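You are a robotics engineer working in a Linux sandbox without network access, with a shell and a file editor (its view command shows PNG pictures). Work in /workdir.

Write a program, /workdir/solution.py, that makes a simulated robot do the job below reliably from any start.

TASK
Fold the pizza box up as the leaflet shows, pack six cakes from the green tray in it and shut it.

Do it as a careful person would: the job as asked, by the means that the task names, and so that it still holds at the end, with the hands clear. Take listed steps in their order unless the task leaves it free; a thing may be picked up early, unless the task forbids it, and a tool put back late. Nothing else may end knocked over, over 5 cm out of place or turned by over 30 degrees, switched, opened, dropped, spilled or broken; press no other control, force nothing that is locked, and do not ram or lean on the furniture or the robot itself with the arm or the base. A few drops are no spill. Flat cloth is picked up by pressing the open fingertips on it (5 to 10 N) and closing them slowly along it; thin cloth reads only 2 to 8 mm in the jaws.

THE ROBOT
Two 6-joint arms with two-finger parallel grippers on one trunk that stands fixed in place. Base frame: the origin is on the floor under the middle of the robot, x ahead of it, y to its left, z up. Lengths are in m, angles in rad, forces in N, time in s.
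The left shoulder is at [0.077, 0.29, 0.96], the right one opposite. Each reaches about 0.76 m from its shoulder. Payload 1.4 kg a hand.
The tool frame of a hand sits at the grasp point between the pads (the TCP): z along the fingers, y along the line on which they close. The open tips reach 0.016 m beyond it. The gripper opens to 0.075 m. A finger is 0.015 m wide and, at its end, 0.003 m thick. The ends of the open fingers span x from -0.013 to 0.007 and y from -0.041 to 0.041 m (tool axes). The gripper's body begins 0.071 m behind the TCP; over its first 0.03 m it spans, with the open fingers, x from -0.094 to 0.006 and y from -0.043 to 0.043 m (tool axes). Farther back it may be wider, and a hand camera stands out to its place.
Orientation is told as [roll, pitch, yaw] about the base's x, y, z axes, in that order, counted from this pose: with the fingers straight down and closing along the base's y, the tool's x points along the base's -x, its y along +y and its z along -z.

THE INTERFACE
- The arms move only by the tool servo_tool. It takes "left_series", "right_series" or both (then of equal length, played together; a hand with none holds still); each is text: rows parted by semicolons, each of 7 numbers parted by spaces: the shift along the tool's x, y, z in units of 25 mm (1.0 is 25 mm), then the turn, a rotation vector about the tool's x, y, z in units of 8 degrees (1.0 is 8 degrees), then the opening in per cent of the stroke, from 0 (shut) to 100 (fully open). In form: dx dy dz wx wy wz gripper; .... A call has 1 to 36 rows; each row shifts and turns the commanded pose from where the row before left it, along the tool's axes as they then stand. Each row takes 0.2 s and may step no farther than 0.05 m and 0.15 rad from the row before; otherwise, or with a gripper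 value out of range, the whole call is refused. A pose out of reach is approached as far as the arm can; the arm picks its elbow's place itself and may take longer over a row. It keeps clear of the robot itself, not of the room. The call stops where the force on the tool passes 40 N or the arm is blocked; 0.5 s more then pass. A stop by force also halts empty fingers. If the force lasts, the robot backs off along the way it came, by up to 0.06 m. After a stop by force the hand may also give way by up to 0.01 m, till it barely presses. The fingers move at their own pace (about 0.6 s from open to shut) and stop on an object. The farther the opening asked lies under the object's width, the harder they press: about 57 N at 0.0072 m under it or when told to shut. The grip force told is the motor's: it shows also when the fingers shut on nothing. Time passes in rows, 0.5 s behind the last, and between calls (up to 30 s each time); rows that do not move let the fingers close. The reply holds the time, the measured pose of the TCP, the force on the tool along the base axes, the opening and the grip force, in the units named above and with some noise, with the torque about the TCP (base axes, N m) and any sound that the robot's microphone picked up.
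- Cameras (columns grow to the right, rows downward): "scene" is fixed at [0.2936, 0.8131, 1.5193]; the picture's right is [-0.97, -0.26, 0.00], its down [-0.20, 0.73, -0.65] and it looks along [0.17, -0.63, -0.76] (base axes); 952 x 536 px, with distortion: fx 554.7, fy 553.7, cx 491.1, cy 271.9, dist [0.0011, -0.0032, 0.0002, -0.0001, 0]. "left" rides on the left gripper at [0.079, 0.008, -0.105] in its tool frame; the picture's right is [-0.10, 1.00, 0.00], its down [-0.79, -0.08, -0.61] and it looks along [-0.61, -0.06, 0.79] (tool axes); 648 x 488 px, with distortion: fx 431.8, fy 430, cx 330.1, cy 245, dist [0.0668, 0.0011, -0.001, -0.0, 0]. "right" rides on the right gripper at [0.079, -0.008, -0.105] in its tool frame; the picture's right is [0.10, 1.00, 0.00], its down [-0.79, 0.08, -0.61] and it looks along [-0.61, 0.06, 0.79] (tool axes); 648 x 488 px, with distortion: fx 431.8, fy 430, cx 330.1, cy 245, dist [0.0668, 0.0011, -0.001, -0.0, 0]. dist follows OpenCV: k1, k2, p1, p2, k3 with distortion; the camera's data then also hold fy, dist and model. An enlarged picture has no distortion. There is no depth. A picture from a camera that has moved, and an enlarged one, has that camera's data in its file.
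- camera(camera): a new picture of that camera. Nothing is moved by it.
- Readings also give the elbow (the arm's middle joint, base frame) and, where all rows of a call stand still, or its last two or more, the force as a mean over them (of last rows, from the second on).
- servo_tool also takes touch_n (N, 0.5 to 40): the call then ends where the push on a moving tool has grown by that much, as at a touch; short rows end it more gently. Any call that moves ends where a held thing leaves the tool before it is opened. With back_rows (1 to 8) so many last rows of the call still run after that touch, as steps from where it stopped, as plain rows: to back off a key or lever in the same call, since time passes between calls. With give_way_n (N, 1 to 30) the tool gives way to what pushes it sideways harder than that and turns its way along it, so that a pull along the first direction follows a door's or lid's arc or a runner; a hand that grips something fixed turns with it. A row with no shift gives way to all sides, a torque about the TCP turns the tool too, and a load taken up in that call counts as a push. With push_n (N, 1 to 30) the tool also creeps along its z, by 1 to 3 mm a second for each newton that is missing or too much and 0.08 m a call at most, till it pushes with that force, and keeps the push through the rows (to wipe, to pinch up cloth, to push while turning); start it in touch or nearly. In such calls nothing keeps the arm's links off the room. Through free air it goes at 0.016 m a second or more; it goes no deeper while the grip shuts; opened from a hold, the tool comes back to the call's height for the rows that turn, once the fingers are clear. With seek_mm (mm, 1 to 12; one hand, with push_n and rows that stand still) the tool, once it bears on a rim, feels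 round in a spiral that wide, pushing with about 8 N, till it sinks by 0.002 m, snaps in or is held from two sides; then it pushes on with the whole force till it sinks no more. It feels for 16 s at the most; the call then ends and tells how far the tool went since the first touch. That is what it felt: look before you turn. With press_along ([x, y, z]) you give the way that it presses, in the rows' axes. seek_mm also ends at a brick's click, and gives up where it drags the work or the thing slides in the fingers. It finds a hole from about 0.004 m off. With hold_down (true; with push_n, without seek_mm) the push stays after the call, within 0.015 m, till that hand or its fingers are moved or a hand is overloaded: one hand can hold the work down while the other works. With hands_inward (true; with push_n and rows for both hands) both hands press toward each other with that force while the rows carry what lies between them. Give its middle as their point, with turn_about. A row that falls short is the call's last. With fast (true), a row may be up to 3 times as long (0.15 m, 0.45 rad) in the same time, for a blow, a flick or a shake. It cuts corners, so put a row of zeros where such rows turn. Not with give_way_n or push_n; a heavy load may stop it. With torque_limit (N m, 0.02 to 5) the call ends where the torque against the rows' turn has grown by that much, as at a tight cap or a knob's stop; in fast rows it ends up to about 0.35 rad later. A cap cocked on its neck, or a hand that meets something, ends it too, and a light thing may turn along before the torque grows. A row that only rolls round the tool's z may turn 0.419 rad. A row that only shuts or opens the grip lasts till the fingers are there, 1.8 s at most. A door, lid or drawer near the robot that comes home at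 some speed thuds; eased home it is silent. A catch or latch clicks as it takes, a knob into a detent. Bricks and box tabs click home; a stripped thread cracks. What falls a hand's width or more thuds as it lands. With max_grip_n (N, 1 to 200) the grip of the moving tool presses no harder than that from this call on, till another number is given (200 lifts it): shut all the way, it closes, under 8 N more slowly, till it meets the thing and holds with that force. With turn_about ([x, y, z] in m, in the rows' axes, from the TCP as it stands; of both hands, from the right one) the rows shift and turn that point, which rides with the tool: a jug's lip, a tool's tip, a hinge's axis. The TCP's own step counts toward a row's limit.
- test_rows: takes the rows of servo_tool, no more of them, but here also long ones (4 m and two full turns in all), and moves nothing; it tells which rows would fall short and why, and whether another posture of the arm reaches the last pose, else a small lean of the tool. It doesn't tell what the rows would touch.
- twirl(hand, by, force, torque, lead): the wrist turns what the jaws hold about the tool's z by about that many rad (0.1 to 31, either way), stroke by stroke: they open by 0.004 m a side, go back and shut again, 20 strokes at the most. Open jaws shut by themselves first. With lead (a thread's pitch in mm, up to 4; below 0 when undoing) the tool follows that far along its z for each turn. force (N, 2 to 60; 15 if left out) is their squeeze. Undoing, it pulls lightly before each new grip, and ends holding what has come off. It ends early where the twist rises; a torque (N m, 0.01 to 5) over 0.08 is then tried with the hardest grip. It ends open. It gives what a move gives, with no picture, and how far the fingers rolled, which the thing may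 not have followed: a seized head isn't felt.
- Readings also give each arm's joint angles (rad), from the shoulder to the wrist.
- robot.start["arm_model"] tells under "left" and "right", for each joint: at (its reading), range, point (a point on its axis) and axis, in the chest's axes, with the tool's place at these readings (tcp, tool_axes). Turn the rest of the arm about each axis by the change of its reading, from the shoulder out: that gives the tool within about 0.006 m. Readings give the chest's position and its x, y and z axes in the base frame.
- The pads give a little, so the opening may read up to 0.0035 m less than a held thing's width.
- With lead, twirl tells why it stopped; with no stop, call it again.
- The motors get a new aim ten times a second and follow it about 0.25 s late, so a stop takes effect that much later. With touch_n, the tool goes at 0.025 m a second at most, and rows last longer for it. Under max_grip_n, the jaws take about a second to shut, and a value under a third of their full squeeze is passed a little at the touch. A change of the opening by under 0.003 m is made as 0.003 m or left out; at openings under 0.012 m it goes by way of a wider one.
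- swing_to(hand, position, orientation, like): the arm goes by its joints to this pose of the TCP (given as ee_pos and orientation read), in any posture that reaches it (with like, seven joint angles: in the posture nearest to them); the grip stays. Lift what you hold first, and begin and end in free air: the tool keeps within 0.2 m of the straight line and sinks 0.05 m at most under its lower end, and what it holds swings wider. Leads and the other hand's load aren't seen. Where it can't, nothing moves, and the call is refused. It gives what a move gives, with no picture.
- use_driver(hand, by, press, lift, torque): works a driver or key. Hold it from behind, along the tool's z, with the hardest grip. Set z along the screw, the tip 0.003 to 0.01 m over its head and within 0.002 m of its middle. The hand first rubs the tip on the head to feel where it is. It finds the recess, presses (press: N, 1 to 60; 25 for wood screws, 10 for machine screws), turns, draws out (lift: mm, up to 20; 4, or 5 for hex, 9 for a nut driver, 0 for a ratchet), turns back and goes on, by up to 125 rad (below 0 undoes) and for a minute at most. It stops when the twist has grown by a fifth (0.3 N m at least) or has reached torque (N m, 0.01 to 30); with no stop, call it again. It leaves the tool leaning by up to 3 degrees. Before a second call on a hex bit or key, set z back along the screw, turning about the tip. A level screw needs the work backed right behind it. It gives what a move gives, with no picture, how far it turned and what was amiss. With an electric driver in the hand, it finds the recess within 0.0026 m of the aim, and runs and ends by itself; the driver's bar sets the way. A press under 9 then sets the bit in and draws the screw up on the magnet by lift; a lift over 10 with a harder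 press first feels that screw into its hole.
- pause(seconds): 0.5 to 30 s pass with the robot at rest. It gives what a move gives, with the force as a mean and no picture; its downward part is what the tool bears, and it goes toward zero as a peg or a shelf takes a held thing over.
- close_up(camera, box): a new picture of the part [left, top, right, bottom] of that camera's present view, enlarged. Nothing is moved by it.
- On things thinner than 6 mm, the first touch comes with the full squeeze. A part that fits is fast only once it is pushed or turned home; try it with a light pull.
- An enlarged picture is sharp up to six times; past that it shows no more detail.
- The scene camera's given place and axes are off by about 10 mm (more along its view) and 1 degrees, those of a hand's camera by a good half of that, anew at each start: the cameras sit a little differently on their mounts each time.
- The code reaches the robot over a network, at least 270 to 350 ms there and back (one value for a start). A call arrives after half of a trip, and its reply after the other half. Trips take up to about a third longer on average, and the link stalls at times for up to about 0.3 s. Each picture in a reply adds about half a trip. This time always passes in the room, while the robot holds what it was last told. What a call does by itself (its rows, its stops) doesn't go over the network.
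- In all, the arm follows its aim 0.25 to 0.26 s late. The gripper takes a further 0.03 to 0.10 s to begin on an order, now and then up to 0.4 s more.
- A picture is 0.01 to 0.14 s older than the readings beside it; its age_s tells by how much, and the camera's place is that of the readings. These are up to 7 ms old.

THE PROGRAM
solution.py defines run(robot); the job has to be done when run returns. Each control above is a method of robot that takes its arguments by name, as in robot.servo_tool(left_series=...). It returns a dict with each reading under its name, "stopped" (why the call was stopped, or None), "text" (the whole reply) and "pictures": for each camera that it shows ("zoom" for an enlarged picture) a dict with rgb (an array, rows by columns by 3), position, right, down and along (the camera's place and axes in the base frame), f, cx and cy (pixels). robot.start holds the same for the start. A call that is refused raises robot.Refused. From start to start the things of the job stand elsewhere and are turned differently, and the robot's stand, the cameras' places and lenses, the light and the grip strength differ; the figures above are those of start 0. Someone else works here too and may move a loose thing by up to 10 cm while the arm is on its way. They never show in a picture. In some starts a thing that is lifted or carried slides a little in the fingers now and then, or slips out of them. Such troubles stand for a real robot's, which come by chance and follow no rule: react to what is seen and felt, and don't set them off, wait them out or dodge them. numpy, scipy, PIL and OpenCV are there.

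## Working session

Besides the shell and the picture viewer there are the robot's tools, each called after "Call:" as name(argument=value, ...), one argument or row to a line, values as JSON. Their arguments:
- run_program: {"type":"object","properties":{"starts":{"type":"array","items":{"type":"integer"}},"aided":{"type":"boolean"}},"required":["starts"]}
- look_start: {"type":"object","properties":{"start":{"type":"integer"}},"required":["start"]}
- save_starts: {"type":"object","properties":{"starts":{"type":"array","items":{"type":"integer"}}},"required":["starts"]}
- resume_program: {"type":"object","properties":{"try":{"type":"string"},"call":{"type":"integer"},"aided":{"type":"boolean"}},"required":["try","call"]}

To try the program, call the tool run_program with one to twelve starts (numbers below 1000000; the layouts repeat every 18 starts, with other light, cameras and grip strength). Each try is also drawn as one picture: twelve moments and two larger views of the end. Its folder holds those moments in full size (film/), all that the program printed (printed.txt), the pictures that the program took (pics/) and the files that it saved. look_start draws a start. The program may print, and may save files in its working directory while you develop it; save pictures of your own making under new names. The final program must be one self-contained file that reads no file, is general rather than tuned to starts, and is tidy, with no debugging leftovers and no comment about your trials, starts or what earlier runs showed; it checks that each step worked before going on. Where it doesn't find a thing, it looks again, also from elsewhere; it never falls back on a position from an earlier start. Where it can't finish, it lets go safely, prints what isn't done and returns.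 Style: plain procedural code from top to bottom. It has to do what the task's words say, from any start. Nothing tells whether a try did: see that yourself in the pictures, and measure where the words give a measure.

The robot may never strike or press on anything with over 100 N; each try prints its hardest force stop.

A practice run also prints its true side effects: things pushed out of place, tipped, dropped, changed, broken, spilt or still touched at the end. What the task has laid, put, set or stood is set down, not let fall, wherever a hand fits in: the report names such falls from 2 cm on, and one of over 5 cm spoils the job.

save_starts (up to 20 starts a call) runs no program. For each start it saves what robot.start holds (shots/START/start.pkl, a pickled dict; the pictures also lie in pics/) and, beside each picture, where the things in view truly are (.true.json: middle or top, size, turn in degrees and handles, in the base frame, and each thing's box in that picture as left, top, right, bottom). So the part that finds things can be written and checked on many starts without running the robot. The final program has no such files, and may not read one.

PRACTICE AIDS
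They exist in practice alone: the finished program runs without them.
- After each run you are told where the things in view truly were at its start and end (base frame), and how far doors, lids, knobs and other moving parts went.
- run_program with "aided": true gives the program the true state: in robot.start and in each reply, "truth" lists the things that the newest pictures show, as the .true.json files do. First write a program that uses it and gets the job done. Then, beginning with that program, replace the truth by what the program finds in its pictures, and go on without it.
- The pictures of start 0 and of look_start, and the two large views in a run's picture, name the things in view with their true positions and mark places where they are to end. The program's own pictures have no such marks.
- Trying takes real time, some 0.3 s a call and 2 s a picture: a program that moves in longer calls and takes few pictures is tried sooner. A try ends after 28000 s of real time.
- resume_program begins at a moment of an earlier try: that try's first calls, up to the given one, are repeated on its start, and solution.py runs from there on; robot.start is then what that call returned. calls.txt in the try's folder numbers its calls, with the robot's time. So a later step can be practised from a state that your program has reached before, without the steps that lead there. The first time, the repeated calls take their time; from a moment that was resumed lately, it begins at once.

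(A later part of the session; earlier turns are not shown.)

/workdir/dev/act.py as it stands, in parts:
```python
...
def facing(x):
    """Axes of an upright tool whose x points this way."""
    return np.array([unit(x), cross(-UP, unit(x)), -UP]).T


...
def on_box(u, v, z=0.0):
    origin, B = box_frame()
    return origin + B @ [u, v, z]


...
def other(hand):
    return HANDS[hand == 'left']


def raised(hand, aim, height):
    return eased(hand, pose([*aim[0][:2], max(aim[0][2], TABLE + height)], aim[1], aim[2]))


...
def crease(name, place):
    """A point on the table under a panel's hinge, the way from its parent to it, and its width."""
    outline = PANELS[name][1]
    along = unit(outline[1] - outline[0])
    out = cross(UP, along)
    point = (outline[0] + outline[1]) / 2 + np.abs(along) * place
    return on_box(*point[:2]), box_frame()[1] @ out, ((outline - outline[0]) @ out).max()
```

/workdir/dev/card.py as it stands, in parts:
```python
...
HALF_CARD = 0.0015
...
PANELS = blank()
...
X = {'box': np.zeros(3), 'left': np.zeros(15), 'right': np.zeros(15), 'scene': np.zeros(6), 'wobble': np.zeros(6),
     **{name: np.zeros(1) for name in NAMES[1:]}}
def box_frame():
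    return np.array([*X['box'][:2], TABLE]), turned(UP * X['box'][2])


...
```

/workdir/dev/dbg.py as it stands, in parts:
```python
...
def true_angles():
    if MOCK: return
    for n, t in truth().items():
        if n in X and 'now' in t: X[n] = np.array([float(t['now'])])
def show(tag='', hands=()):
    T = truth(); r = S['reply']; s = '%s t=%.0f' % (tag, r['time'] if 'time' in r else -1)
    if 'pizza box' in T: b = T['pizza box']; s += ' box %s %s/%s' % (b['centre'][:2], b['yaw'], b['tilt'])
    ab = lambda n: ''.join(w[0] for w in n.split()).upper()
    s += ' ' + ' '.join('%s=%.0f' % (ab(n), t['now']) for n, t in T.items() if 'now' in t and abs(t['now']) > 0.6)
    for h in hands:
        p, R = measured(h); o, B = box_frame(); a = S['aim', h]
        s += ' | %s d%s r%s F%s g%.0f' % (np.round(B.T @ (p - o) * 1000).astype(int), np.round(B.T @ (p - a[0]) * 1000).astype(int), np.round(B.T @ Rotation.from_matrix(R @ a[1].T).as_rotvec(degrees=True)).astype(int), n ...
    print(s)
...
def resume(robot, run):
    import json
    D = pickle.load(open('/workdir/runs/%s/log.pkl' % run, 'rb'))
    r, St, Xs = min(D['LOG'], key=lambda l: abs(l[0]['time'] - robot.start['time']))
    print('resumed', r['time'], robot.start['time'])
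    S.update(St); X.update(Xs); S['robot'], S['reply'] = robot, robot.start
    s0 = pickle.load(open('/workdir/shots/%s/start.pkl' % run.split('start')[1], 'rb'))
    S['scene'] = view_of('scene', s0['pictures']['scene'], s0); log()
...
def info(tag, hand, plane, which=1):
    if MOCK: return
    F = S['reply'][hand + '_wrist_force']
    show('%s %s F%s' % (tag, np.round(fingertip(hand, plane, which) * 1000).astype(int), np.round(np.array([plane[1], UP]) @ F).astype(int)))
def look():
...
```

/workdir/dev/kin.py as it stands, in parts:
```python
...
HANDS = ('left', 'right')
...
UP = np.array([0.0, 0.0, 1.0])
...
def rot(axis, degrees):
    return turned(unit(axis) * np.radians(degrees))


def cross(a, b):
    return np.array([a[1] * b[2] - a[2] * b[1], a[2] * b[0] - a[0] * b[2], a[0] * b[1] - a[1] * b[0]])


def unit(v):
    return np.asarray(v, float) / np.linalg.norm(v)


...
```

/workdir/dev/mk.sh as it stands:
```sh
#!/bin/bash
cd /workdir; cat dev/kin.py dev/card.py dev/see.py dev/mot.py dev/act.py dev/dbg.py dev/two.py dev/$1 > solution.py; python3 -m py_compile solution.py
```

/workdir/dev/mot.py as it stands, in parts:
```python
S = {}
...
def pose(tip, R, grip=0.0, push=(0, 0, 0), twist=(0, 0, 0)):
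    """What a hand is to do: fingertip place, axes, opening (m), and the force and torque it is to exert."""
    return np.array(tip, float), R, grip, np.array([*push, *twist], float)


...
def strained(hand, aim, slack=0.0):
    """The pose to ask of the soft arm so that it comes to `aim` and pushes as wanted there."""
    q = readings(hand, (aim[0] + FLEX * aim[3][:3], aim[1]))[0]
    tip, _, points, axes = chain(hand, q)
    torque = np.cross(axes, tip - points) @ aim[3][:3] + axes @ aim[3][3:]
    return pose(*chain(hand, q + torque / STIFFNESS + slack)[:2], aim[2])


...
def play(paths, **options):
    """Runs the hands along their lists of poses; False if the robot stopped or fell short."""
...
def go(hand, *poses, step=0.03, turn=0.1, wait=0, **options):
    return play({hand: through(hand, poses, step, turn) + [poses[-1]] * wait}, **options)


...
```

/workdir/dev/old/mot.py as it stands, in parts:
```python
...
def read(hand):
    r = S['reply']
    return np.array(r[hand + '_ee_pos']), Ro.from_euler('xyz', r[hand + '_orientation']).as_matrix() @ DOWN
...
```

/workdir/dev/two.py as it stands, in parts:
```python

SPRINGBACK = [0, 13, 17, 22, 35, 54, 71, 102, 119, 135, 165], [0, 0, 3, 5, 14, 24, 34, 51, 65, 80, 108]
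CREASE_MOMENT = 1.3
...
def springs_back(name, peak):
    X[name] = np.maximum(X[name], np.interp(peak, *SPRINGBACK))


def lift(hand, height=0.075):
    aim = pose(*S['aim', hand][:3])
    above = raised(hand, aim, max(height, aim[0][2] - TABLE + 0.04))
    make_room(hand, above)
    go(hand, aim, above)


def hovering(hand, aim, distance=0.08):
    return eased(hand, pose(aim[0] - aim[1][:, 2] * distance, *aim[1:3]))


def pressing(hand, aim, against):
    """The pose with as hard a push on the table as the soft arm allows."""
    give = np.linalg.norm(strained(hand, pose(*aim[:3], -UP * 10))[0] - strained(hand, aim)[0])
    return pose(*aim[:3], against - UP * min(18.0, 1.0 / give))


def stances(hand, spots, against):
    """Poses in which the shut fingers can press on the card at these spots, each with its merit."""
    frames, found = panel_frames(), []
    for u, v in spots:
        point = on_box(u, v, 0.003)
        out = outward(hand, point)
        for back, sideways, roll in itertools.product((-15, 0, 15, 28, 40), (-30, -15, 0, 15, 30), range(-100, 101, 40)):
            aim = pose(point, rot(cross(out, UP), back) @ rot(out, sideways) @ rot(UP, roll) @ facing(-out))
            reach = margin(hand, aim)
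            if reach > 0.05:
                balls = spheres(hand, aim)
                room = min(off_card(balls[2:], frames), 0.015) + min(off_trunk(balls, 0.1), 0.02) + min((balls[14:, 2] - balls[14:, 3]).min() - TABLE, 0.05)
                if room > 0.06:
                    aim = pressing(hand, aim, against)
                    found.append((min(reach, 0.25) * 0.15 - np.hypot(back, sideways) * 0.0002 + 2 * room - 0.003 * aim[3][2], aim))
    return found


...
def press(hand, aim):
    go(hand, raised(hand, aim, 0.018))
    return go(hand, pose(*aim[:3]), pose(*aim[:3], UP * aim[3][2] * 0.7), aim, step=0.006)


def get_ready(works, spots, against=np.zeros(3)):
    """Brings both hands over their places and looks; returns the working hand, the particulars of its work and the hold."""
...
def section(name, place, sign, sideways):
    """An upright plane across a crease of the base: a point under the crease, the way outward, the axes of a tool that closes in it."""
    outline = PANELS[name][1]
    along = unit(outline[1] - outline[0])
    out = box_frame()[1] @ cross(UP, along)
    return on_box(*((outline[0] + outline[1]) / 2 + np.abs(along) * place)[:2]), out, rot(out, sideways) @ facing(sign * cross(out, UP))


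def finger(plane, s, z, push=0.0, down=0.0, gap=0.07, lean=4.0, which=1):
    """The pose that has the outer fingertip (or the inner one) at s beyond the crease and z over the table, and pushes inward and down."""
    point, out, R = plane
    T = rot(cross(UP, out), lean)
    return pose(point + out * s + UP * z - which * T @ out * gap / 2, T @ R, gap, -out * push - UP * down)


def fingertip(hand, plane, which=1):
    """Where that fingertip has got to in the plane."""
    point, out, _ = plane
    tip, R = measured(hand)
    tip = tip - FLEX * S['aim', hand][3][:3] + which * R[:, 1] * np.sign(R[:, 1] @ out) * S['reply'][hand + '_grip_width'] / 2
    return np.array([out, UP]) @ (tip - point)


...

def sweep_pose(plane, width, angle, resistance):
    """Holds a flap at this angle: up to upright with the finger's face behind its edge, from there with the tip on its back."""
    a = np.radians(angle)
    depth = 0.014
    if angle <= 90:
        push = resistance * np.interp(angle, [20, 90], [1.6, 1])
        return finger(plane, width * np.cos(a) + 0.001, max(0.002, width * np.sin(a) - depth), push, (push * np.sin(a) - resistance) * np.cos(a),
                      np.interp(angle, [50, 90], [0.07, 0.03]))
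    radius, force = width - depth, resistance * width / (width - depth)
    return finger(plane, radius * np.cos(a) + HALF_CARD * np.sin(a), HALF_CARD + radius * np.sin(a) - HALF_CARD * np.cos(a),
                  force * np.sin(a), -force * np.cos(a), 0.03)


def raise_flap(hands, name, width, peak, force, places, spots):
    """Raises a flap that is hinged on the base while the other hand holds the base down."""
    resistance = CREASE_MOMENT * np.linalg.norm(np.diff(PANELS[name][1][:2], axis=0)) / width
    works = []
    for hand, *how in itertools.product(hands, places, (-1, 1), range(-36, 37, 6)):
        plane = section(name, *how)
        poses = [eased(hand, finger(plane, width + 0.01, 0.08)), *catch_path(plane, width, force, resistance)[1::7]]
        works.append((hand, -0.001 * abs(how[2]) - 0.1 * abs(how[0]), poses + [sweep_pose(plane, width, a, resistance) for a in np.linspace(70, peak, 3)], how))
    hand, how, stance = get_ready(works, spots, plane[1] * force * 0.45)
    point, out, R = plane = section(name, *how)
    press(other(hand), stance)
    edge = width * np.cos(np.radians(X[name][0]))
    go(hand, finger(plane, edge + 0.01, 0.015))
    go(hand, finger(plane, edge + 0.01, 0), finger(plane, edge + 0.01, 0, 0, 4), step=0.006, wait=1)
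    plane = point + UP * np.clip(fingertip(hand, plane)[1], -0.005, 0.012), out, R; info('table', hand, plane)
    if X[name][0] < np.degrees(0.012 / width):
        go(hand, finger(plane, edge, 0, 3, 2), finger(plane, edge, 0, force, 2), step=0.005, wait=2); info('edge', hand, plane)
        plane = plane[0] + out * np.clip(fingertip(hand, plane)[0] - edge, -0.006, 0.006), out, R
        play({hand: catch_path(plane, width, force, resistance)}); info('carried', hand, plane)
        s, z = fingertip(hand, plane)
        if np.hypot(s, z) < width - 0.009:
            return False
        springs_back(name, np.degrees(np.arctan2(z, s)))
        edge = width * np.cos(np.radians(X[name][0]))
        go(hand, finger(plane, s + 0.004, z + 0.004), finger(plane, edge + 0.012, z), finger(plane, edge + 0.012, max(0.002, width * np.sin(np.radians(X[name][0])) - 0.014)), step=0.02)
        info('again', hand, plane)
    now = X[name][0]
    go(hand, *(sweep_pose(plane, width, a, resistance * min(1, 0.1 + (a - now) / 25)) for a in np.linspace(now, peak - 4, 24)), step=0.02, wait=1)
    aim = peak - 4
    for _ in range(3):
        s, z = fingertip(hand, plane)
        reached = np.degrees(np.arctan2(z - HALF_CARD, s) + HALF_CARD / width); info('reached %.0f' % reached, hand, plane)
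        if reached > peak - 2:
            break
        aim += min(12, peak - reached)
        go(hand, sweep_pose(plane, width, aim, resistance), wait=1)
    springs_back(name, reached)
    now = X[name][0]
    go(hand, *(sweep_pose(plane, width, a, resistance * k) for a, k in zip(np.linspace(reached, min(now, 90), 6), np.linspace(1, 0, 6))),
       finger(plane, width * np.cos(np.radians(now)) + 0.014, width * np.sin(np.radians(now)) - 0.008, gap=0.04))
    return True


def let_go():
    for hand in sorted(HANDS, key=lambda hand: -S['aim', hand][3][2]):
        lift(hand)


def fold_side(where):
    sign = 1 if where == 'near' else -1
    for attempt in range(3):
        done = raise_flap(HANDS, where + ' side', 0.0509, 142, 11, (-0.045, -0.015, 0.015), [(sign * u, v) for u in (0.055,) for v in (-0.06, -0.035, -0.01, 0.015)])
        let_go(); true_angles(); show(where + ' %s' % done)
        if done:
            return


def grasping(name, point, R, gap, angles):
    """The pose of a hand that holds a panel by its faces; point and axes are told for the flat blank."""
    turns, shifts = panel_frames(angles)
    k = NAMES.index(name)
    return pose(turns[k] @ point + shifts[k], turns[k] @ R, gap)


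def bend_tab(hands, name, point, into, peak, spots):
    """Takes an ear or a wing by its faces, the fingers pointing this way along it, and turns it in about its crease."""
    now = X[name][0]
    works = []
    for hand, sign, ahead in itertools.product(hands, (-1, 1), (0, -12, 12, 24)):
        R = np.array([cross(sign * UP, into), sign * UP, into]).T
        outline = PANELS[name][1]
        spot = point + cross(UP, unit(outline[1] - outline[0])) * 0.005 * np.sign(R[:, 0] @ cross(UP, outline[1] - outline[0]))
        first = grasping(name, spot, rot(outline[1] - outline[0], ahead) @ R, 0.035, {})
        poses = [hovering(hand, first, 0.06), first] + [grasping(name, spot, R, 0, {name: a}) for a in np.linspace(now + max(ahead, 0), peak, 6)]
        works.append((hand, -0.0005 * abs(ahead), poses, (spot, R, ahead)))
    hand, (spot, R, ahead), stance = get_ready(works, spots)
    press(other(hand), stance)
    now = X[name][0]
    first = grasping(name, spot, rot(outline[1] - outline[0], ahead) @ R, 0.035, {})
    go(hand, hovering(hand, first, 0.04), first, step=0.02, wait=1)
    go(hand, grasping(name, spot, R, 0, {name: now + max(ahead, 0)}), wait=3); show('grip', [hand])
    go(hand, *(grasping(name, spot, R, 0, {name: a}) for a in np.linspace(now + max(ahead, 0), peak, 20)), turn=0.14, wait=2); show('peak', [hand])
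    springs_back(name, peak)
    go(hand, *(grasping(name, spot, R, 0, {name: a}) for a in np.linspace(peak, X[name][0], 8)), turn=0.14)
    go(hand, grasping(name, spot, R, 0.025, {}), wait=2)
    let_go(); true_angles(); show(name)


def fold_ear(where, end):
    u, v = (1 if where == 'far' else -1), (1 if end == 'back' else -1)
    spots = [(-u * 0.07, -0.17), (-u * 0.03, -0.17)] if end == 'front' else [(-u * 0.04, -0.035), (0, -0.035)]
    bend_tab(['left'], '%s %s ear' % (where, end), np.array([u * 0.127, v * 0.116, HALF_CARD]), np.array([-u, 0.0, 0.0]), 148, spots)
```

```bash
cd /workdir; tail -3 runs/036_start3/calls.txt; python3 - <<'EOF'
s=open('/workdir/dev/two.py').read()
s=s.replace("SPRINGBACK = [0, 13, 17, 22, 35, 54, 71, 102, 119, 135, 165], [0, 0, 3, 5, 14, 24, 34, 51, 65, 80, 108]","SPRINGBACK = [0, 13, 17, 29, 40, 54, 71, 102, 119, 138, 165], [0, 0, 3, 10, 16, 24, 34, 51, 63, 76, 95]")
s=s.replace("0.0509, 142, 11,","0.0509, 141, 11,")
s+='''

def raise_front():
    for attempt in range(3):
        done = raise_flap(HANDS, 'front wall', 0.1065, 96, 8, (-0.02, 0, 0.02), [(u, 0.025) for u in (-0.04, -0.015, 0.015, 0.04)])
        let_go(); true_angles(); show('front %s' % done)
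        if done:
            return


def roll_pose(plane, fold, force):
    """Holds the inner wall folded over by this angle with the inner finger; from level on, the outer one backs the front wall."""
    f, radius = np.radians(fold), 0.035
    s = -0.007 * np.sin(f / 2) - radius * np.sin(f) + HALF_CARD * np.cos(f) + 0.003 * max(np.cos(f), 0)
    z = 0.0525 + 0.007 * np.cos(f / 2) + radius * np.cos(f) + HALF_CARD * np.sin(f)
    lean = np.interp(fold, [90, 160], [15, 0])
    gap = (HALF_CARD - s) / np.cos(np.radians(lean)) + np.interp(fold, [0, 80, 105], [0.025, 0.012, 0])
    return finger(plane, s, z, force * np.interp(fold, [0, 45, 90, 130], [1, 0.75, 0.2, 0.5]), force * np.sin(f), gap, lean, -1)


def roll_path(plane):
    """Pushes the front wall upright by the edge of the inner wall, and the inner wall over and down."""
    now, width = X['front wall'][0], 0.1065
    path = [finger(plane, width * np.cos(np.radians(now)) + 0.022, width * np.sin(np.radians(now)) - 0.018, 0, 0, 0.025, 15, -1)]
    for a in np.radians(np.linspace(now, 85, 8)):
        path.append(finger(plane, width * np.cos(a) + 0.004, width * np.sin(a) - 0.014, 3.0 * (np.degrees(a) - now) / (85 - now), 0, 0.025, 15, -1))
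    return path + [roll_pose(plane, fold, 6.5) for fold in np.linspace(0, 172, 26)]


def roll_front():
    works = []
    for hand, *how in itertools.product(HANDS, (-0.03, 0, 0.03), (-1, 1), range(-42, 43, 6)):
        path = roll_path(section('front wall', *how))
        works.append((hand, -0.0007 * abs(how[2]) - 0.1 * abs(how[0]), [raised(hand, path[0], 0.12)] + path[::5] + path[-1:], how))
    hand, how, stance = get_ready(works, [(u, v) for u in (-0.05, 0, 0.05) for v in (0.02, 0.04)], box_frame()[1][:, 1] * -2)
    plane = section('front wall', *how)
    press(other(hand), stance)
    path = roll_path(plane)
    go(hand, raised(hand, path[0], 0.12), path[0], wait=1); info('behind', hand, plane, -1)
    for i in range(1, len(path), 4):
        play({hand: path[i:i + 4]}); info('roll %.0f' % (S['reply'][hand + '_grip_width'] * 1000), hand, plane, -1)
    go(hand, finger(plane, 0.0, 0.016, 3, 0, 0, 0, 0)[:0] or finger(plane, -0.0035, 0.016, 3, 0, 0, 0, 0), wait=6, max_grip_n=35); info('shut %.1f' % (S['reply'][hand + '_grip_width'] * 1000), hand, plane, -1)
    go(hand, finger(plane, -0.0035, 0.016, 0, 0, 0.03, 0, 0), wait=3, max_grip_n=200); info('open', hand, plane, -1)
    let_go(); true_angles(); show('rolled')
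'''.replace("finger(plane, 0.0, 0.016, 3, 0, 0, 0, 0)[:0] or ","")
open('/workdir/dev/two.py','w').write(s)
EOF
cat > dev/e17.py <<'EOF'


def run(robot):
    resume(robot, '036_start3'); true_angles(); S['verbose'] = True
    raise_front(); roll_front(); look()
EOF
sh dev/mk.sh e17.py; python3 dev/mock.py 3 $(tail -1 runs/036_start3/calls.txt | cut -d' ' -f1) | grep -v '^-'
```

```text
139 350.0 s servo_tool
140 354.5 s servo_tool
141 357.2 s servo_tool
resumed 357.2 357.2
plan right [-0.02, 1.0, 36.0] m0.22 | hold [-15  25] lean21 m0.91 apart46 card15 F-18
plan right [-0.03, 1.0, 30.0] m0.22 | hold [ 0 40] lean15 m0.86 apart51 card17 F-18
mock: time 432 calls 32 pics 0
```

```bash
cd /workdir; python3 - <<'EOF'
s=open('/workdir/dev/two.py').read()
s=s.replace('''    return on_box(*((outline[0] + outline[1]) / 2 + np.abs(along) * place)[:2]), out, rot(out, sideways) @ facing(sign * cross(out, UP))''','''    R = rot(out, sideways) @ facing(sign * cross(out, UP))
    return on_box(*((outline[0] + outline[1]) / 2 + np.abs(along) * place)[:2], max(-0.006 * R[2, 0], 0.01 * R[2, 0])), out, R''')
s=s.replace("np.clip(fingertip(hand, plane)[1], -0.005, 0.012)","np.clip(fingertip(hand, plane)[1], -0.006, 0.008)")
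open('/workdir/dev/two.py','w').write(s)
EOF
sh dev/mk.sh e17.py; python3 dev/mock.py 3 141 | grep -v '^-'
```

```text
resumed 357.2 357.2
plan right [-0.02, 1.0, 36.0] m0.21 | hold [-15  25] lean21 m0.91 apart48 card15 F-18
plan right [-0.03, 1.0, 30.0] m0.21 | hold [ 0 40] lean15 m0.86 apart52 card17 F-18
mock: time 431 calls 32 pics 0
```

Call:
resume_program(
  try="036_start3",
  call=141,
  aided=true,
)

```text
start 3: the program ran to its end; ended at 467 s after 53 calls; force stops 0; side effects: cake box inner is still touched; picture: runs/037_start3/film.png
truly, at the start (base frame, m): pizza box middle [0.435, 0.186, 0.741], turned 6.0 degrees; cake middle [0.452, -0.251, 0.758], turned -1.0 degrees; pizza box inside top [0.435, 0.188, 0.743], turned 6.0 degrees; cake middle [0.454, -0.173, 0.758], turned -1.0 degrees; cake middle [0.376, -0.093, 0.758], turned -1.0 degrees; cake middle [0.374, -0.171, 0.758], turned -1.0 degrees; cake middle [0.372, -0.249, 0.758], turned -1.0 degrees; cake middle [0.456, -0.095, 0.758], turned -1.0 degrees; green tray middle [0.414, -0.172, 0.747], turned -1.0 degrees; pizza box left front ear middle [0.32, 0.066, 0.741], turned to -0.0 degrees (shut 90.0, open 0.0); pizza box left side middle [0.308, 0.173, 0.741], turned to 0.0 degrees (shut 90.0, open 0.0); pizza box front wall middle [0.446, 0.08, 0.741], turned to -0.0 degrees (shut 90.0, open 0.0); pizza box wall top middle [0.449, 0.051, 0.741], turned to -0.0 degrees (shut 90.0, open 0.0); pizza box left back ear middle [0.297, 0.279, 0.741], turned to 0.0 degrees (shut 90.0, open 0.0); pizza box inner wall middle [0.452, 0.023, 0.741], turned to -0.0 degrees (shut 90.0, open 0.0); pizza box back wall middle [0.424, 0.293, 0.741], turned to -0.0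 degrees (shut 90.0, open 0.0)
truly, at the end (base frame, m): pizza box middle [0.417, 0.235, 0.741], turned 8.0 degrees; pizza box inside top [0.417, 0.237, 0.743], turned 8.0 degrees; cake middle [0.376, -0.093, 0.758], turned -1.0 degrees; pizza box inner wall middle [0.426, 0.177, 0.811], turned to 14.1 degrees (shut 90.0, open 0.0); pizza box wall top middle [0.429, 0.154, 0.795], turned to 45.8 degrees (shut 90.0, open 0.0); pizza box left front ear middle [0.347, 0.151, 0.774], turned to 99.8 degrees (shut 90.0, open 0.0); pizza box front wall middle [0.429, 0.153, 0.767], turned to 86.9 degrees (shut 90.0, open 0.0); pizza box back wall middle [0.402, 0.341, 0.742], turned to 0.1 degrees (shut 90.0, open 0.0); pizza box left side middle [0.309, 0.219, 0.766], turned to 72.6 degrees (shut 90.0, open 0.0); pizza box right side middle [0.525, 0.251, 0.766], turned to 72.2 degrees (shut 90.0, open 0.0); pizza box right front ear middle [0.509, 0.175, 0.775], turned to 100.1 degrees (shut 90.0, open 0.0); pizza box left back ear middle [0.293, 0.325, 0.766], turned to -0.8 degrees (shut 90.0, open 0.0); pizza box right back ear middle [0.51, 0.357, 0.766], turned to -1.1 degrees (shut 90.0, open 0.0); pizza box lid middle [0.387, 0.442, 0.742], turned to -0.1 degrees (shut 90.0, open 0.0); pizza box left lid wing middle [0.271, 0.429, 0.742], turned to 0.1 degrees (shut 90.0, open 0.0); pizza box right lid wing middle [0.502, 0.462, 0.742], turned to 0.0 degrees (shut 90.0, open 0.0)
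truly, parts that move: pizza box left front ear turns from 90 (shut) to 0 (open) degrees: -0 at the start, -7 to 146.8 on the way, 99.8 at the end; pizza box left side turns from 90 (shut) to 0 (open) degrees: 0 at the start, 0 to 138.1 on the way, 72.6 at the end; pizza box front wall turns from 90 (shut) to 0 (open) degrees: -0 at the start, -2.6 to 99.9 on the way, 86.9 at the end; pizza box wall top turns from 90 (shut) to 0 (open) degrees: -0 at the start, -1.4 to 52 on the way, 45.8 at the end; pizza box left back ear turns from 90 (shut) to 0 (open) degrees: 0 at the start, -7 to 0.3 on the way, -0.8 at the end; pizza box inner wall turns from 90 (shut) to 0 (open) degrees: -0 at the start, -1 to 19.3 on the way, 14.1 at the end; pizza box back wall turns from 90 (shut) to 0 (open) degrees: -0 at the start, -1.3 to 0.7 on the way, 0.1 at the end; pizza box left lid wing turns from 90 (shut) to 0 (open) degrees: 0.1 at the start, 0.1 to 0.1 on the way, 0.1 at the end
E=78 NS=76 FW=2 NBE=-1 FS=75 FFE=73 FBE=-1
table [117   0] F[-1  8] t=404 box [0.417, 0.236] 8.0/0 IW=-1 WT=-1 FW=2 NS=76 NFE=78 NBE=-1 FS=75 FFE=73 FBE=-1
edge [105   0] F[10  4] t=406 box [0.417, 0.236] 8.0/0 IW=-1 WT=-1 FW=1 NFE=78 NS=76 NBE=-1 FS=75 FFE=73 FBE=-1
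carried [78 67] F[5 1] t=412 box [0.417, 0.236] 8.0/0 IW=11 WT=12 NFE=78 FW=31 NS=76 NBE=-1 FS=75 FFE=73 FBE=-1
again [115  15] F[0 1] t=414 box [0.417, 0.236] 8.0/0 FW=9 NFE=78 NS=76 NBE=-1 FS=75 FFE=73 FBE=-1
reached 96 [-8 98] F[ 4 -1] t=420 box [0.417, 0.236] 8.0/0 IW=6 WT=7 NS=74 NFE=90 FW=90 NBE=-1 FS=71 FFE=91 FBE=-1
front True t=427 box [0.417, 0.235] 8.0/0 IW=1 WT=1 NS=74 NFE=78 FW=44 NBE=-1 FS=71 FFE=73 FBE=-1
plan right [-0.03, 1.0, 30.0] m0.25 | hold [ 0 40] lean15 m0.86 apart51 card17 F-18
look [-7.6 -6.5  0.1] [0.69 0.31] t=434 box [0.417, 0.235] 8.0/0 IW=1 WT=1 NS=74 FS=71 NBE=-1 FBE=-1 NFE=78 FW=44 FFE=73
behind [99 55] F[0 1] t=442 box [0.417, 0.235] 8.0/0 IW=1 WT=1 NS=74 FW=44 FS=71 NFE=78 NBE=-1 FBE=-1 FFE=73
roll 25 [48 82] F[3 1] t=443 box [0.417, 0.235] 8.0/0 IW=2 WT=2 NFE=80 FW=63 NS=73 FS=70 NBE=-1 FBE=-1 FFE=78
roll 24 [ 2 94] F[2 0] t=445 box [0.417, 0.235] 8.0/0 IW=3 WT=4 NFE=89 FW=89 NS=73 FS=70 NBE=-1 FBE=-1 FFE=89
roll 33 [-30 102] F[4 2] t=447 box [0.417, 0.235] 8.0/0 IW=12 WT=14 NFE=113 FW=96 NS=72 FS=70 NBE=-1 FBE=-1 FFE=108
roll 46 [-48  90] F[5 3] t=448 box [0.417, 0.235] 8.0/0 IW=14 WT=31 NFE=117 FW=98 NS=70 FS=69 NBE=-1 FBE=-1 FFE=114
roll 52 [-55  77] F[3 6] t=450 box [0.417, 0.235] 8.0/0 IW=15 WT=42 NFE=122 FW=98 NS=70 FS=70 NBE=-1 FBE=-1 FFE=122
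roll 44 [-55  68] F[5 9] t=452 box [0.417, 0.235] 8.0/0 IW=16 WT=49 NFE=129 FW=99 NS=73 FS=72 NBE=-1 FBE=-1 FFE=130
roll 37 [-56  65] F[ 6 11] t=453 box [0.417, 0.235] 8.0/0 IW=18 WT=50 NFE=133 FW=100 NS=73 FS=72 NBE=-1 FBE=-1 FFE=134
roll 23 [-54  64] F[ 7 10] t=455 box [0.417, 0.235] 8.0/0 IW=19 WT=50 NFE=134 FW=100 NS=74 FS=73 NBE=-1 FBE=-1 FFE=135
roll 15 [-53  64] F[1 9] t=456 box [0.417, 0.235] 8.0/0 IW=19 WT=50 NFE=135 FW=100 NS=74 FS=73 NBE=-1 FBE=-1 FFE=136
shut 0.0 [-51  64] F[1 6] t=459 box [0.417, 0.235] 8.0/0 IW=19 WT=51 NFE=135 FW=99 NS=73 FS=73 NBE=-1 FBE=-1 FFE=135
open [-55  63] F[-4  7] t=460 box [0.417, 0.235] 8.0/0 IW=19 WT=52 NFE=135 FW=99 NS=74 FS=74 NBE=-1 FBE=-1 FFE=136
rolled t=465 box [0.417, 0.235] 8.0/0 IW=14 WT=46 NFE=100 FW=87 NS=73 FS=72 FFE=100 NBE=-1 FBE=-1
look [-5.9 -5.8  0.1] [0.74 0.16] t=465 box [0.417, 0.235] 8.0/0 IW=14 WT=46 NFE=100 FW=87 NS=73 FS=72 FFE=100 NBE=-1 FBE=-1
```

```bash
cd /workdir; ls runs/037_start3/film runs/037_start3/pics | tr '\n' ' '; python3 - <<'EOF'
import cv2,glob,numpy as np
F=sorted(glob.glob('runs/037_start3/pics/*'+'.png'),key=lambda f:int(f.split('/')[-1].split('_')[0]))[-6:]
I=[cv2.resize(cv2.imread(f),(640,480 if 'zoom' not in f else 360)) for f in F]
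I=[cv2.copyMakeBorder(i,0,480-i.shape[0],0,0,0) for i in I]
cv2.imwrite('/tmp/a.png',np.vstack([np.hstack(I[:3]),np.hstack(I[3:])]))
EOF
```

```text
runs/037_start3/film: 00_117s.png 01_135s.png 02_150s.png 03_180s.png 04_200s.png 05_227s.png 06_253s.png 07_288s.png 08_324s.png 09_385s.png 10_431s.png 11_467s.png  runs/037_start3/pics: 182_left.json 182_left.png 183_right.json 183_right.png 184_zoom.json 184_zoom.png 196_left.json 196_left.png 197_right.json 197_right.png 198_zoom.json 198_zoom.png 214_left.json 214_left.png 215_right.json 215_right.png 216_zoom.json 216_zoom.png 234_left.json 234_left.png 235_right.json 235_right.png 236_zoom.json 236_zoom.png 
```

View /tmp/a.png

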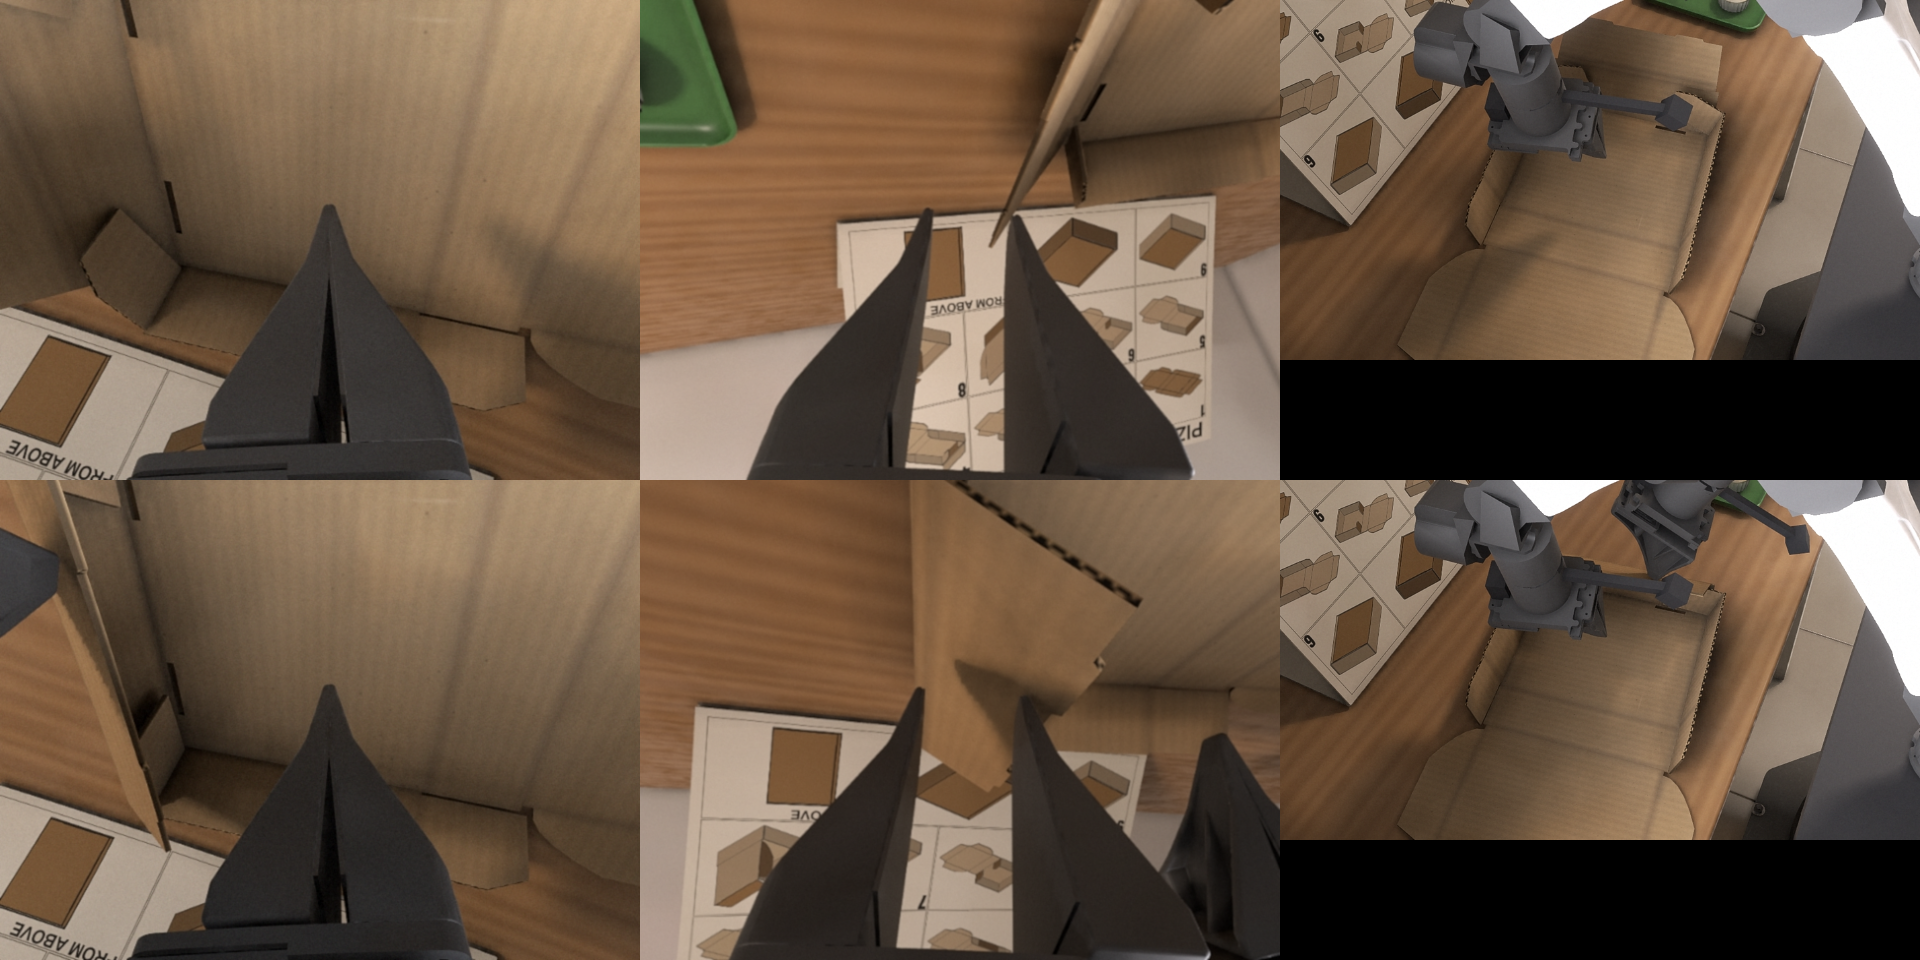

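```bash
cd /workdir; grep -n "" runs/036_start3/calls.txt | awk '$2>270 && $2<282' | head; cat > dev/e18.py <<'EOF'


def run(robot):
    resume(robot, '036_start3'); true_angles(); S['verbose'] = True
    hand = 'left'; plane = section('far side', -0.015, 1, -6)
    plane = plane[0] + UP * -0.001, *plane[1:]
    info('now', hand, plane)
    def at(angle, force, radius):
        a = np.radians(angle)
        return finger(plane, radius * np.cos(a) + HALF_CARD * np.sin(a), HALF_CARD + radius * np.sin(a) - HALF_CARD * np.cos(a), force * np.sin(a), -force * np.cos(a), 0.03)
    for angle, force in ((145, 9), (150, 12), (155, 15)):
        go(hand, at(angle, force, 0.042), wait=2); info('press %d' % force, hand, plane)
        go(hand, at(125, 3, 0.04), at(100, 0, 0.037), finger(plane, 0.02, 0.04, gap=0.045), step=0.02, wait=1); info('rest', hand, plane)
        go(hand, at(100, 1, 0.037), at(125, 4, 0.04), step=0.02)
EOF
sh dev/mk.sh e18.py
```

```text
106:106 270.1 s servo_tool
107:107 271.4 s servo_tool
108:108 273.7 s servo_tool
109:109 275.2 s servo_tool
110:110 277.6 s servo_tool
```

Call:
resume_program(
  try="036_start3",
  call=107,
  aided=true,
)

```text
start 3: the program ran to its end; ended at 289 s after 9 calls; force stops 0; side effects: cake box is still touched; cake box right side is still touched; picture: runs/038_start3/film.png
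truly, at the start (base frame, m): pizza box middle [0.435, 0.186, 0.741], turned 6.0 degrees; cake middle [0.452, -0.251, 0.758], turned -1.0 degrees; pizza box inside top [0.435, 0.188, 0.743], turned 6.0 degrees; cake middle [0.454, -0.173, 0.758], turned -1.0 degrees; cake middle [0.376, -0.093, 0.758], turned -1.0 degrees; cake middle [0.374, -0.171, 0.758], turned -1.0 degrees; cake middle [0.372, -0.249, 0.758], turned -1.0 degrees; cake middle [0.456, -0.095, 0.758], turned -1.0 degrees; green tray middle [0.414, -0.172, 0.747], turned -1.0 degrees; pizza box left front ear middle [0.32, 0.066, 0.741], turned to -0.0 degrees (shut 90.0, open 0.0); pizza box left side middle [0.308, 0.173, 0.741], turned to 0.0 degrees (shut 90.0, open 0.0); pizza box front wall middle [0.446, 0.08, 0.741], turned to -0.0 degrees (shut 90.0, open 0.0); pizza box wall top middle [0.449, 0.051, 0.741], turned to -0.0 degrees (shut 90.0, open 0.0); pizza box left back ear middle [0.297, 0.279, 0.741], turned to 0.0 degrees (shut 90.0, open 0.0); pizza box inner wall middle [0.452, 0.023, 0.741], turned to -0.0 degrees (shut 90.0, open 0.0); pizza box back wall middle [0.424, 0.293, 0.741], turned to -0.0 degrees (shut 90.0, open 0.0)
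truly, at the end (base frame, m): pizza box middle [0.415, 0.236, 0.741], turned 9.0 degrees; pizza box inside top [0.415, 0.238, 0.743], turned 9.0 degrees; cake middle [0.456, -0.095, 0.758], turned -1.0 degrees; pizza box right side middle [0.498, 0.249, 0.76], turned to 134.0 degrees (shut 90.0, open 0.0); pizza box left side middle [0.309, 0.22, 0.767], turned to 77.9 degrees (shut 90.0, open 0.0); pizza box left front ear middle [0.325, 0.114, 0.766], turned to -0.9 degrees (shut 90.0, open 0.0); pizza box right front ear middle [0.517, 0.144, 0.763], turned to -7.6 degrees (shut 90.0, open 0.0); pizza box front wall middle [0.431, 0.13, 0.742], turned to 0.0 degrees (shut 90.0, open 0.0); pizza box wall top middle [0.436, 0.102, 0.742], turned to -0.0 degrees (shut 90.0, open 0.0); pizza box right back ear middle [0.484, 0.355, 0.762], turned to -7.6 degrees (shut 90.0, open 0.0); pizza box inner wall middle [0.44, 0.074, 0.742], turned to -0.0 degrees (shut 90.0, open 0.0); pizza box back wall middle [0.399, 0.342, 0.741], turned to 0.0 degrees (shut 90.0, open 0.0); pizza box left back ear middle [0.293, 0.326, 0.766], turned to -0.9 degrees (shut 90.0, open 0.0); pizza box lid middle [0.383, 0.443, 0.742], turned to -0.0 degrees (shut 90.0, open 0.0); pizza box right lid wing middle [0.498, 0.464, 0.742], turned to 0.0 degrees (shut 90.0, open 0.0); pizza box leaflet middle [0.732, 0.211, 0.873], turned -91.0 degrees
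truly, parts that move: pizza box left front ear turns from 90 (shut) to 0 (open) degrees: -0 at the start, -7 to 0.2 on the way, -0.9 at the end; pizza box left side turns from 90 (shut) to 0 (open) degrees: 0 at the start, 0 to 138.1 on the way, 77.9 at the end; pizza box front wall turns from 90 (shut) to 0 (open) degrees: -0 at the start, -0 to 0.1 on the way, 0 at the end; pizza box wall top turns from 90 (shut) to 0 (open) degrees: -0 at the start, -0 to -0 on the way, -0 at the end; pizza box left back ear turns from 90 (shut) to 0 (open) degrees: 0 at the start, -7 to 0.3 on the way, -0.9 at the end; pizza box inner wall turns from 90 (shut) to 0 (open) degrees: -0 at the start, -0 to -0 on the way, -0 at the end; pizza box back wall turns from 90 (shut) to 0 (open) degrees: -0 at the start, -0 to -0 on the way, 0 at the end; pizza box left lid wing turns from 90 (shut) to 0 (open) degrees: 0.1 at the start, 0.1 to 0.1 on the way, 0.1 at the end
resumed 271.4 271.4
now [-30  27] F[4 5] t=271 box [0.415, 0.236] 9.0/0 FS=136 NS=78 NFE=-1 FFE=-2 FBE=-2 NBE=-1
press 9 [-31  26] F[9 5] t=273 box [0.415, 0.236] 9.0/0 FS=138 NS=78 NFE=-1 FFE=-8 FBE=-8 NBE=-1
rest [18 40] F[-2  0] t=275 box [0.415, 0.236] 9.0/0 FS=80 NS=78 NFE=-1 FFE=-1 FBE=-1 NBE=-1
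press 12 [-34  23] F[6 9] t=278 box [0.415, 0.236] 9.0/0 FS=141 NS=78 NFE=-1 FFE=-13 FBE=-13 NBE=-1
rest [17 38] F[-5  0] t=281 box [0.415, 0.236] 9.0/0 FS=82 NS=78 NFE=-1 FFE=-1 FBE=-1 NBE=-1
press 15 [-37  23] F[ 7 12] t=284 box [0.415, 0.236] 9.0/0 FS=144 NS=78 NFE=-1 FFE=-20 FBE=-20 NBE=-1
rest [18 39] F[-3  0] t=287 box [0.415, 0.236] 9.0/0 FS=84 NS=78 NFE=-1 FFE=-8 FBE=-8 NBE=-1
```

```bash
cd /workdir; python3 - <<'EOF'
s=open('/workdir/dev/two.py').read()
a=s.index('def pressing'); b=s.index('def stances')
s=s[:a]+'''def hardest(hand, aim, direction):
    """The hardest push this way that the soft arm gives at this pose without taking itself for blocked."""
    (a, A, *_), (b, B, *_) = (strained(hand, pose(*aim[:3], unit(direction) * force)) for force in (0, 10))
    return unit(direction) * min(18.0, 1.0 / np.linalg.norm(b - a), 3.6 / Rotation.from_matrix(A.T @ B).magnitude())


'''+s[b:]
s=s.replace("aim = pressing(hand, aim, against)","aim = pose(*aim[:3], against + hardest(hand, aim, -UP))")
a=s.index('def sweep_pose'); b=s.index('def raise_flap')
s=s[:a]+'''def sweep_pose(plane, width, angle, resistance):
    """Holds a flap at this angle: up to upright with the finger's face behind its edge, from there with the tip on its back."""
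    a = np.radians(angle)
    depth = np.interp(angle, [90, 130], [0.014, 0.009])
    if angle <= 90:
        push = resistance * np.interp(angle, [20, 90], [1.6, 1])
        return finger(plane, width * np.cos(a) + 0.001, max(0.002, width * np.sin(a) - depth), push, (push * np.sin(a) - resistance) * np.cos(a),
                      np.interp(angle, [50, 90], [0.07, 0.03]))
    radius, force = width - depth, resistance * width / (width - depth)
    return finger(plane, radius * np.cos(a) + HALF_CARD * np.sin(a), HALF_CARD + radius * np.sin(a) - HALF_CARD * np.cos(a),
                  force * np.sin(a), -force * np.cos(a), 0.03)


def last_push(hand, plane, width, peak, resistance):
    """A side that is to stay upright has to be pressed hard against its stop."""
    aim = sweep_pose(plane, width, peak, resistance)
    return pose(*aim[:3], hardest(hand, aim, aim[3][:3] - UP)) if peak > 130 else aim


'''+s[b:]
s=s.replace("[sweep_pose(plane, width, a, resistance) for a in np.linspace(70, peak, 3)]","[sweep_pose(plane, width, 90, resistance), last_push(hand, plane, width, peak, resistance)]")
a=s.index("    go(hand, *(sweep_pose(plane, width, a, resistance * min(1, 0.1"); b=s.index("    springs_back(name, reached)")
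s=s[:a]+'''    go(hand, *(sweep_pose(plane, width, a, resistance * min(1, 0.1 + (a - now) / 25)) for a in np.linspace(now, peak - 6, 24)),
       last_push(hand, plane, width, peak, resistance), step=0.02, wait=3)
    s, z = fingertip(hand, plane)
    reached = np.degrees(np.arctan2(z - HALF_CARD, s) - HALF_CARD / width); info('reached %.0f F%.0f' % (reached, np.linalg.norm(S['aim', hand][3])), hand, plane)
'''+s[b:]
s=s.replace("0.0509, 141, 11,","0.0509, 144, 11,").replace("119, 138, 165], [0, 0, 3, 10, 16, 24, 34, 51, 63, 76, 95]","119, 144, 165], [0, 0, 3, 10, 16, 24, 34, 51, 63, 82, 95]")
a=s.index('def bend_tab'); b=s.index("    go(hand, hovering(hand, first, 0.04)")
s=s[:a]+'''def bend_tab(hands, name, point, into, peak, spots):
    """Takes an ear or a wing by its faces, the fingers pointing about this way along it, and turns it in about its crease."""
    now, outline = X[name][0], PANELS[name][1]
    axis = unit(outline[1] - outline[0])
    works = []
    for hand, sign, ahead, tilt in itertools.product(hands, (-1, 1), (0, -12, 12, 24), (0, -12, 12, 24)):
        R = rot(UP, tilt * np.sign(into @ axis)) @ np.array([cross(sign * UP, into), sign * UP, into]).T
        spot = point + cross(UP, axis) * 0.004 * np.sign(R[:, 0] @ cross(UP, axis))
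        first = grasping(name, spot, rot(axis, ahead) @ R, 0.035, {})
        poses = [hovering(hand, first, 0.06), first] + [grasping(name, spot, R, 0, {name: a}) for a in np.linspace(now + max(ahead, 0), peak, 6)]
        works.append((hand, -0.0005 * (abs(ahead) + abs(tilt)), poses, (spot, R, ahead, tilt)))
    hand, (spot, R, ahead, _), stance = get_ready(works, spots)
    press(other(hand), stance)
    now = X[name][0]
    first = grasping(name, spot, rot(axis, ahead) @ R, 0.035, {})
'''+s[b:]
a=s.index('def roll_pose'); b=s.index('def roll_path')
s=s[:a]+'''def roll_pose(plane, fold):
    """Holds the inner wall folded over by this angle with the inner finger; from level on, the outer one backs the front wall."""
    f, top, radius = np.radians(fold), np.radians(min(0.8 * fold, 90)), 0.035
    s = 0.002 - 0.007 * np.sin(top) - radius * np.sin(f) + HALF_CARD * np.cos(f) + 0.003 * max(np.cos(f), 0)
    z = 0.0525 + 0.007 * np.cos(top) + radius * np.cos(f) + HALF_CARD * np.sin(f)
    lean = np.interp(fold, [90, 160], [15, 0])
    gap = (0.0035 - s) / np.cos(np.radians(lean)) + np.interp(fold, [0, 80, 110], [0.025, 0.012, 0])
    return finger(plane, s, z, np.interp(fold, [0, 20, 50, 85, 130], [3, 5, 3.5, 0.5, 3]), np.interp(fold, [10, 50, 90, 135, 172], [0, 5, 7.5, 6, 2]), gap, lean, -1)


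'''+s[b:]
s=s.replace("roll_pose(plane, fold, 6.5) for","roll_pose(plane, fold) for")
s=s.replace("    let_go(); true_angles(); show('rolled')","    lift(hand, 0.13); let_go(); true_angles(); show('rolled')")
open('/workdir/dev/two.py','w').write(s)
s=open('/workdir/dev/dbg.py').read()
s=s.replace("""    if 'pizza box' in T: b = T['pizza box']; s += ' box %s %s/%s' % (b['centre'][:2], b['yaw'], b['tilt'])
""","""    if 'pizza box' in T:
        b = T['pizza box']; b = '%.0f,%.0f,%.0f/%s' % (*np.multiply(b['centre'][:2], 1000), b['yaw'], b['tilt'])
        if b != S.get('shownbox'): s += ' box ' + b
        S['shownbox'] = b
""").replace("""for n, t in T.items() if 'now' in t and abs(t['now']) > 0.6)
""","""for n, t in T.items() if 'now' in t and abs(t['now'] - S.get('shown' + n, 0)) > 1.4 and not S.update({'shown' + n: t['now']}))
""")
open('/workdir/dev/dbg.py','w').write(s)
EOF
cat > dev/e17.py <<'EOF'


def run(robot):
    resume(robot, '024_start3'); true_angles(); S['verbose'] = True
    fold_side('near'); fold_side('far'); fold_ear('near', 'front'); fold_ear('far', 'front')
    raise_front(); roll_front(); look()
EOF
sh dev/mk.sh e17.py; python3 dev/mock.py 3 46 | grep -v '^-'
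```

```text
resumed 128.9 128.9
plan right [-0.045, -1.0, -30.0] m0.30 | hold [ 55 -35] lean30 m0.40 apart45 card11 F-18
plan left [-0.015, 1.0, 0.0] m0.23 | hold [-55 -35] lean40 m0.81 apart50 card-3 F-10
CARD right -3 2 8
CARD right -3 0 7
plan left [0.0, 0.0] m0.58 | hold [  30 -170] lean40 m0.25 apart70 card13 F-15
plan left [0.0, 0.0] m-0.12 | hold [ -70 -170] lean0 m0.41 apart48 card20 F-18
REACH left -0.12 2 4 [-0.24  1.47  0.24  1.69 -0.1  -1.91]
REACH left -0.12 0 4 [-0.24  1.47  0.24  1.69 -0.1  -1.91]
REACH left -0.12 0 22 [-0.24  1.47  0.24  1.69 -0.1  -1.91]
REACH left -0.12 0 15 [-0.25  1.47  0.24  1.69 -0.1   0.66]
REACH left -0.12 0 3 [-0.24  1.47  0.24  1.69 -0.1  -0.44]
REACH left -0.12 0 3 [-0.24  1.47  0.24  1.69 -0.1  -0.44]
plan right [-0.02, 1.0, 36.0] m0.21 | hold [-15  25] lean21 m0.91 apart46 card15 F-18
plan right [-0.03, 1.0, 30.0] m0.23 | hold [-50  40] lean15 m0.97 apart49 card17 F-18
mock: time 364 calls 84 pics 0
```

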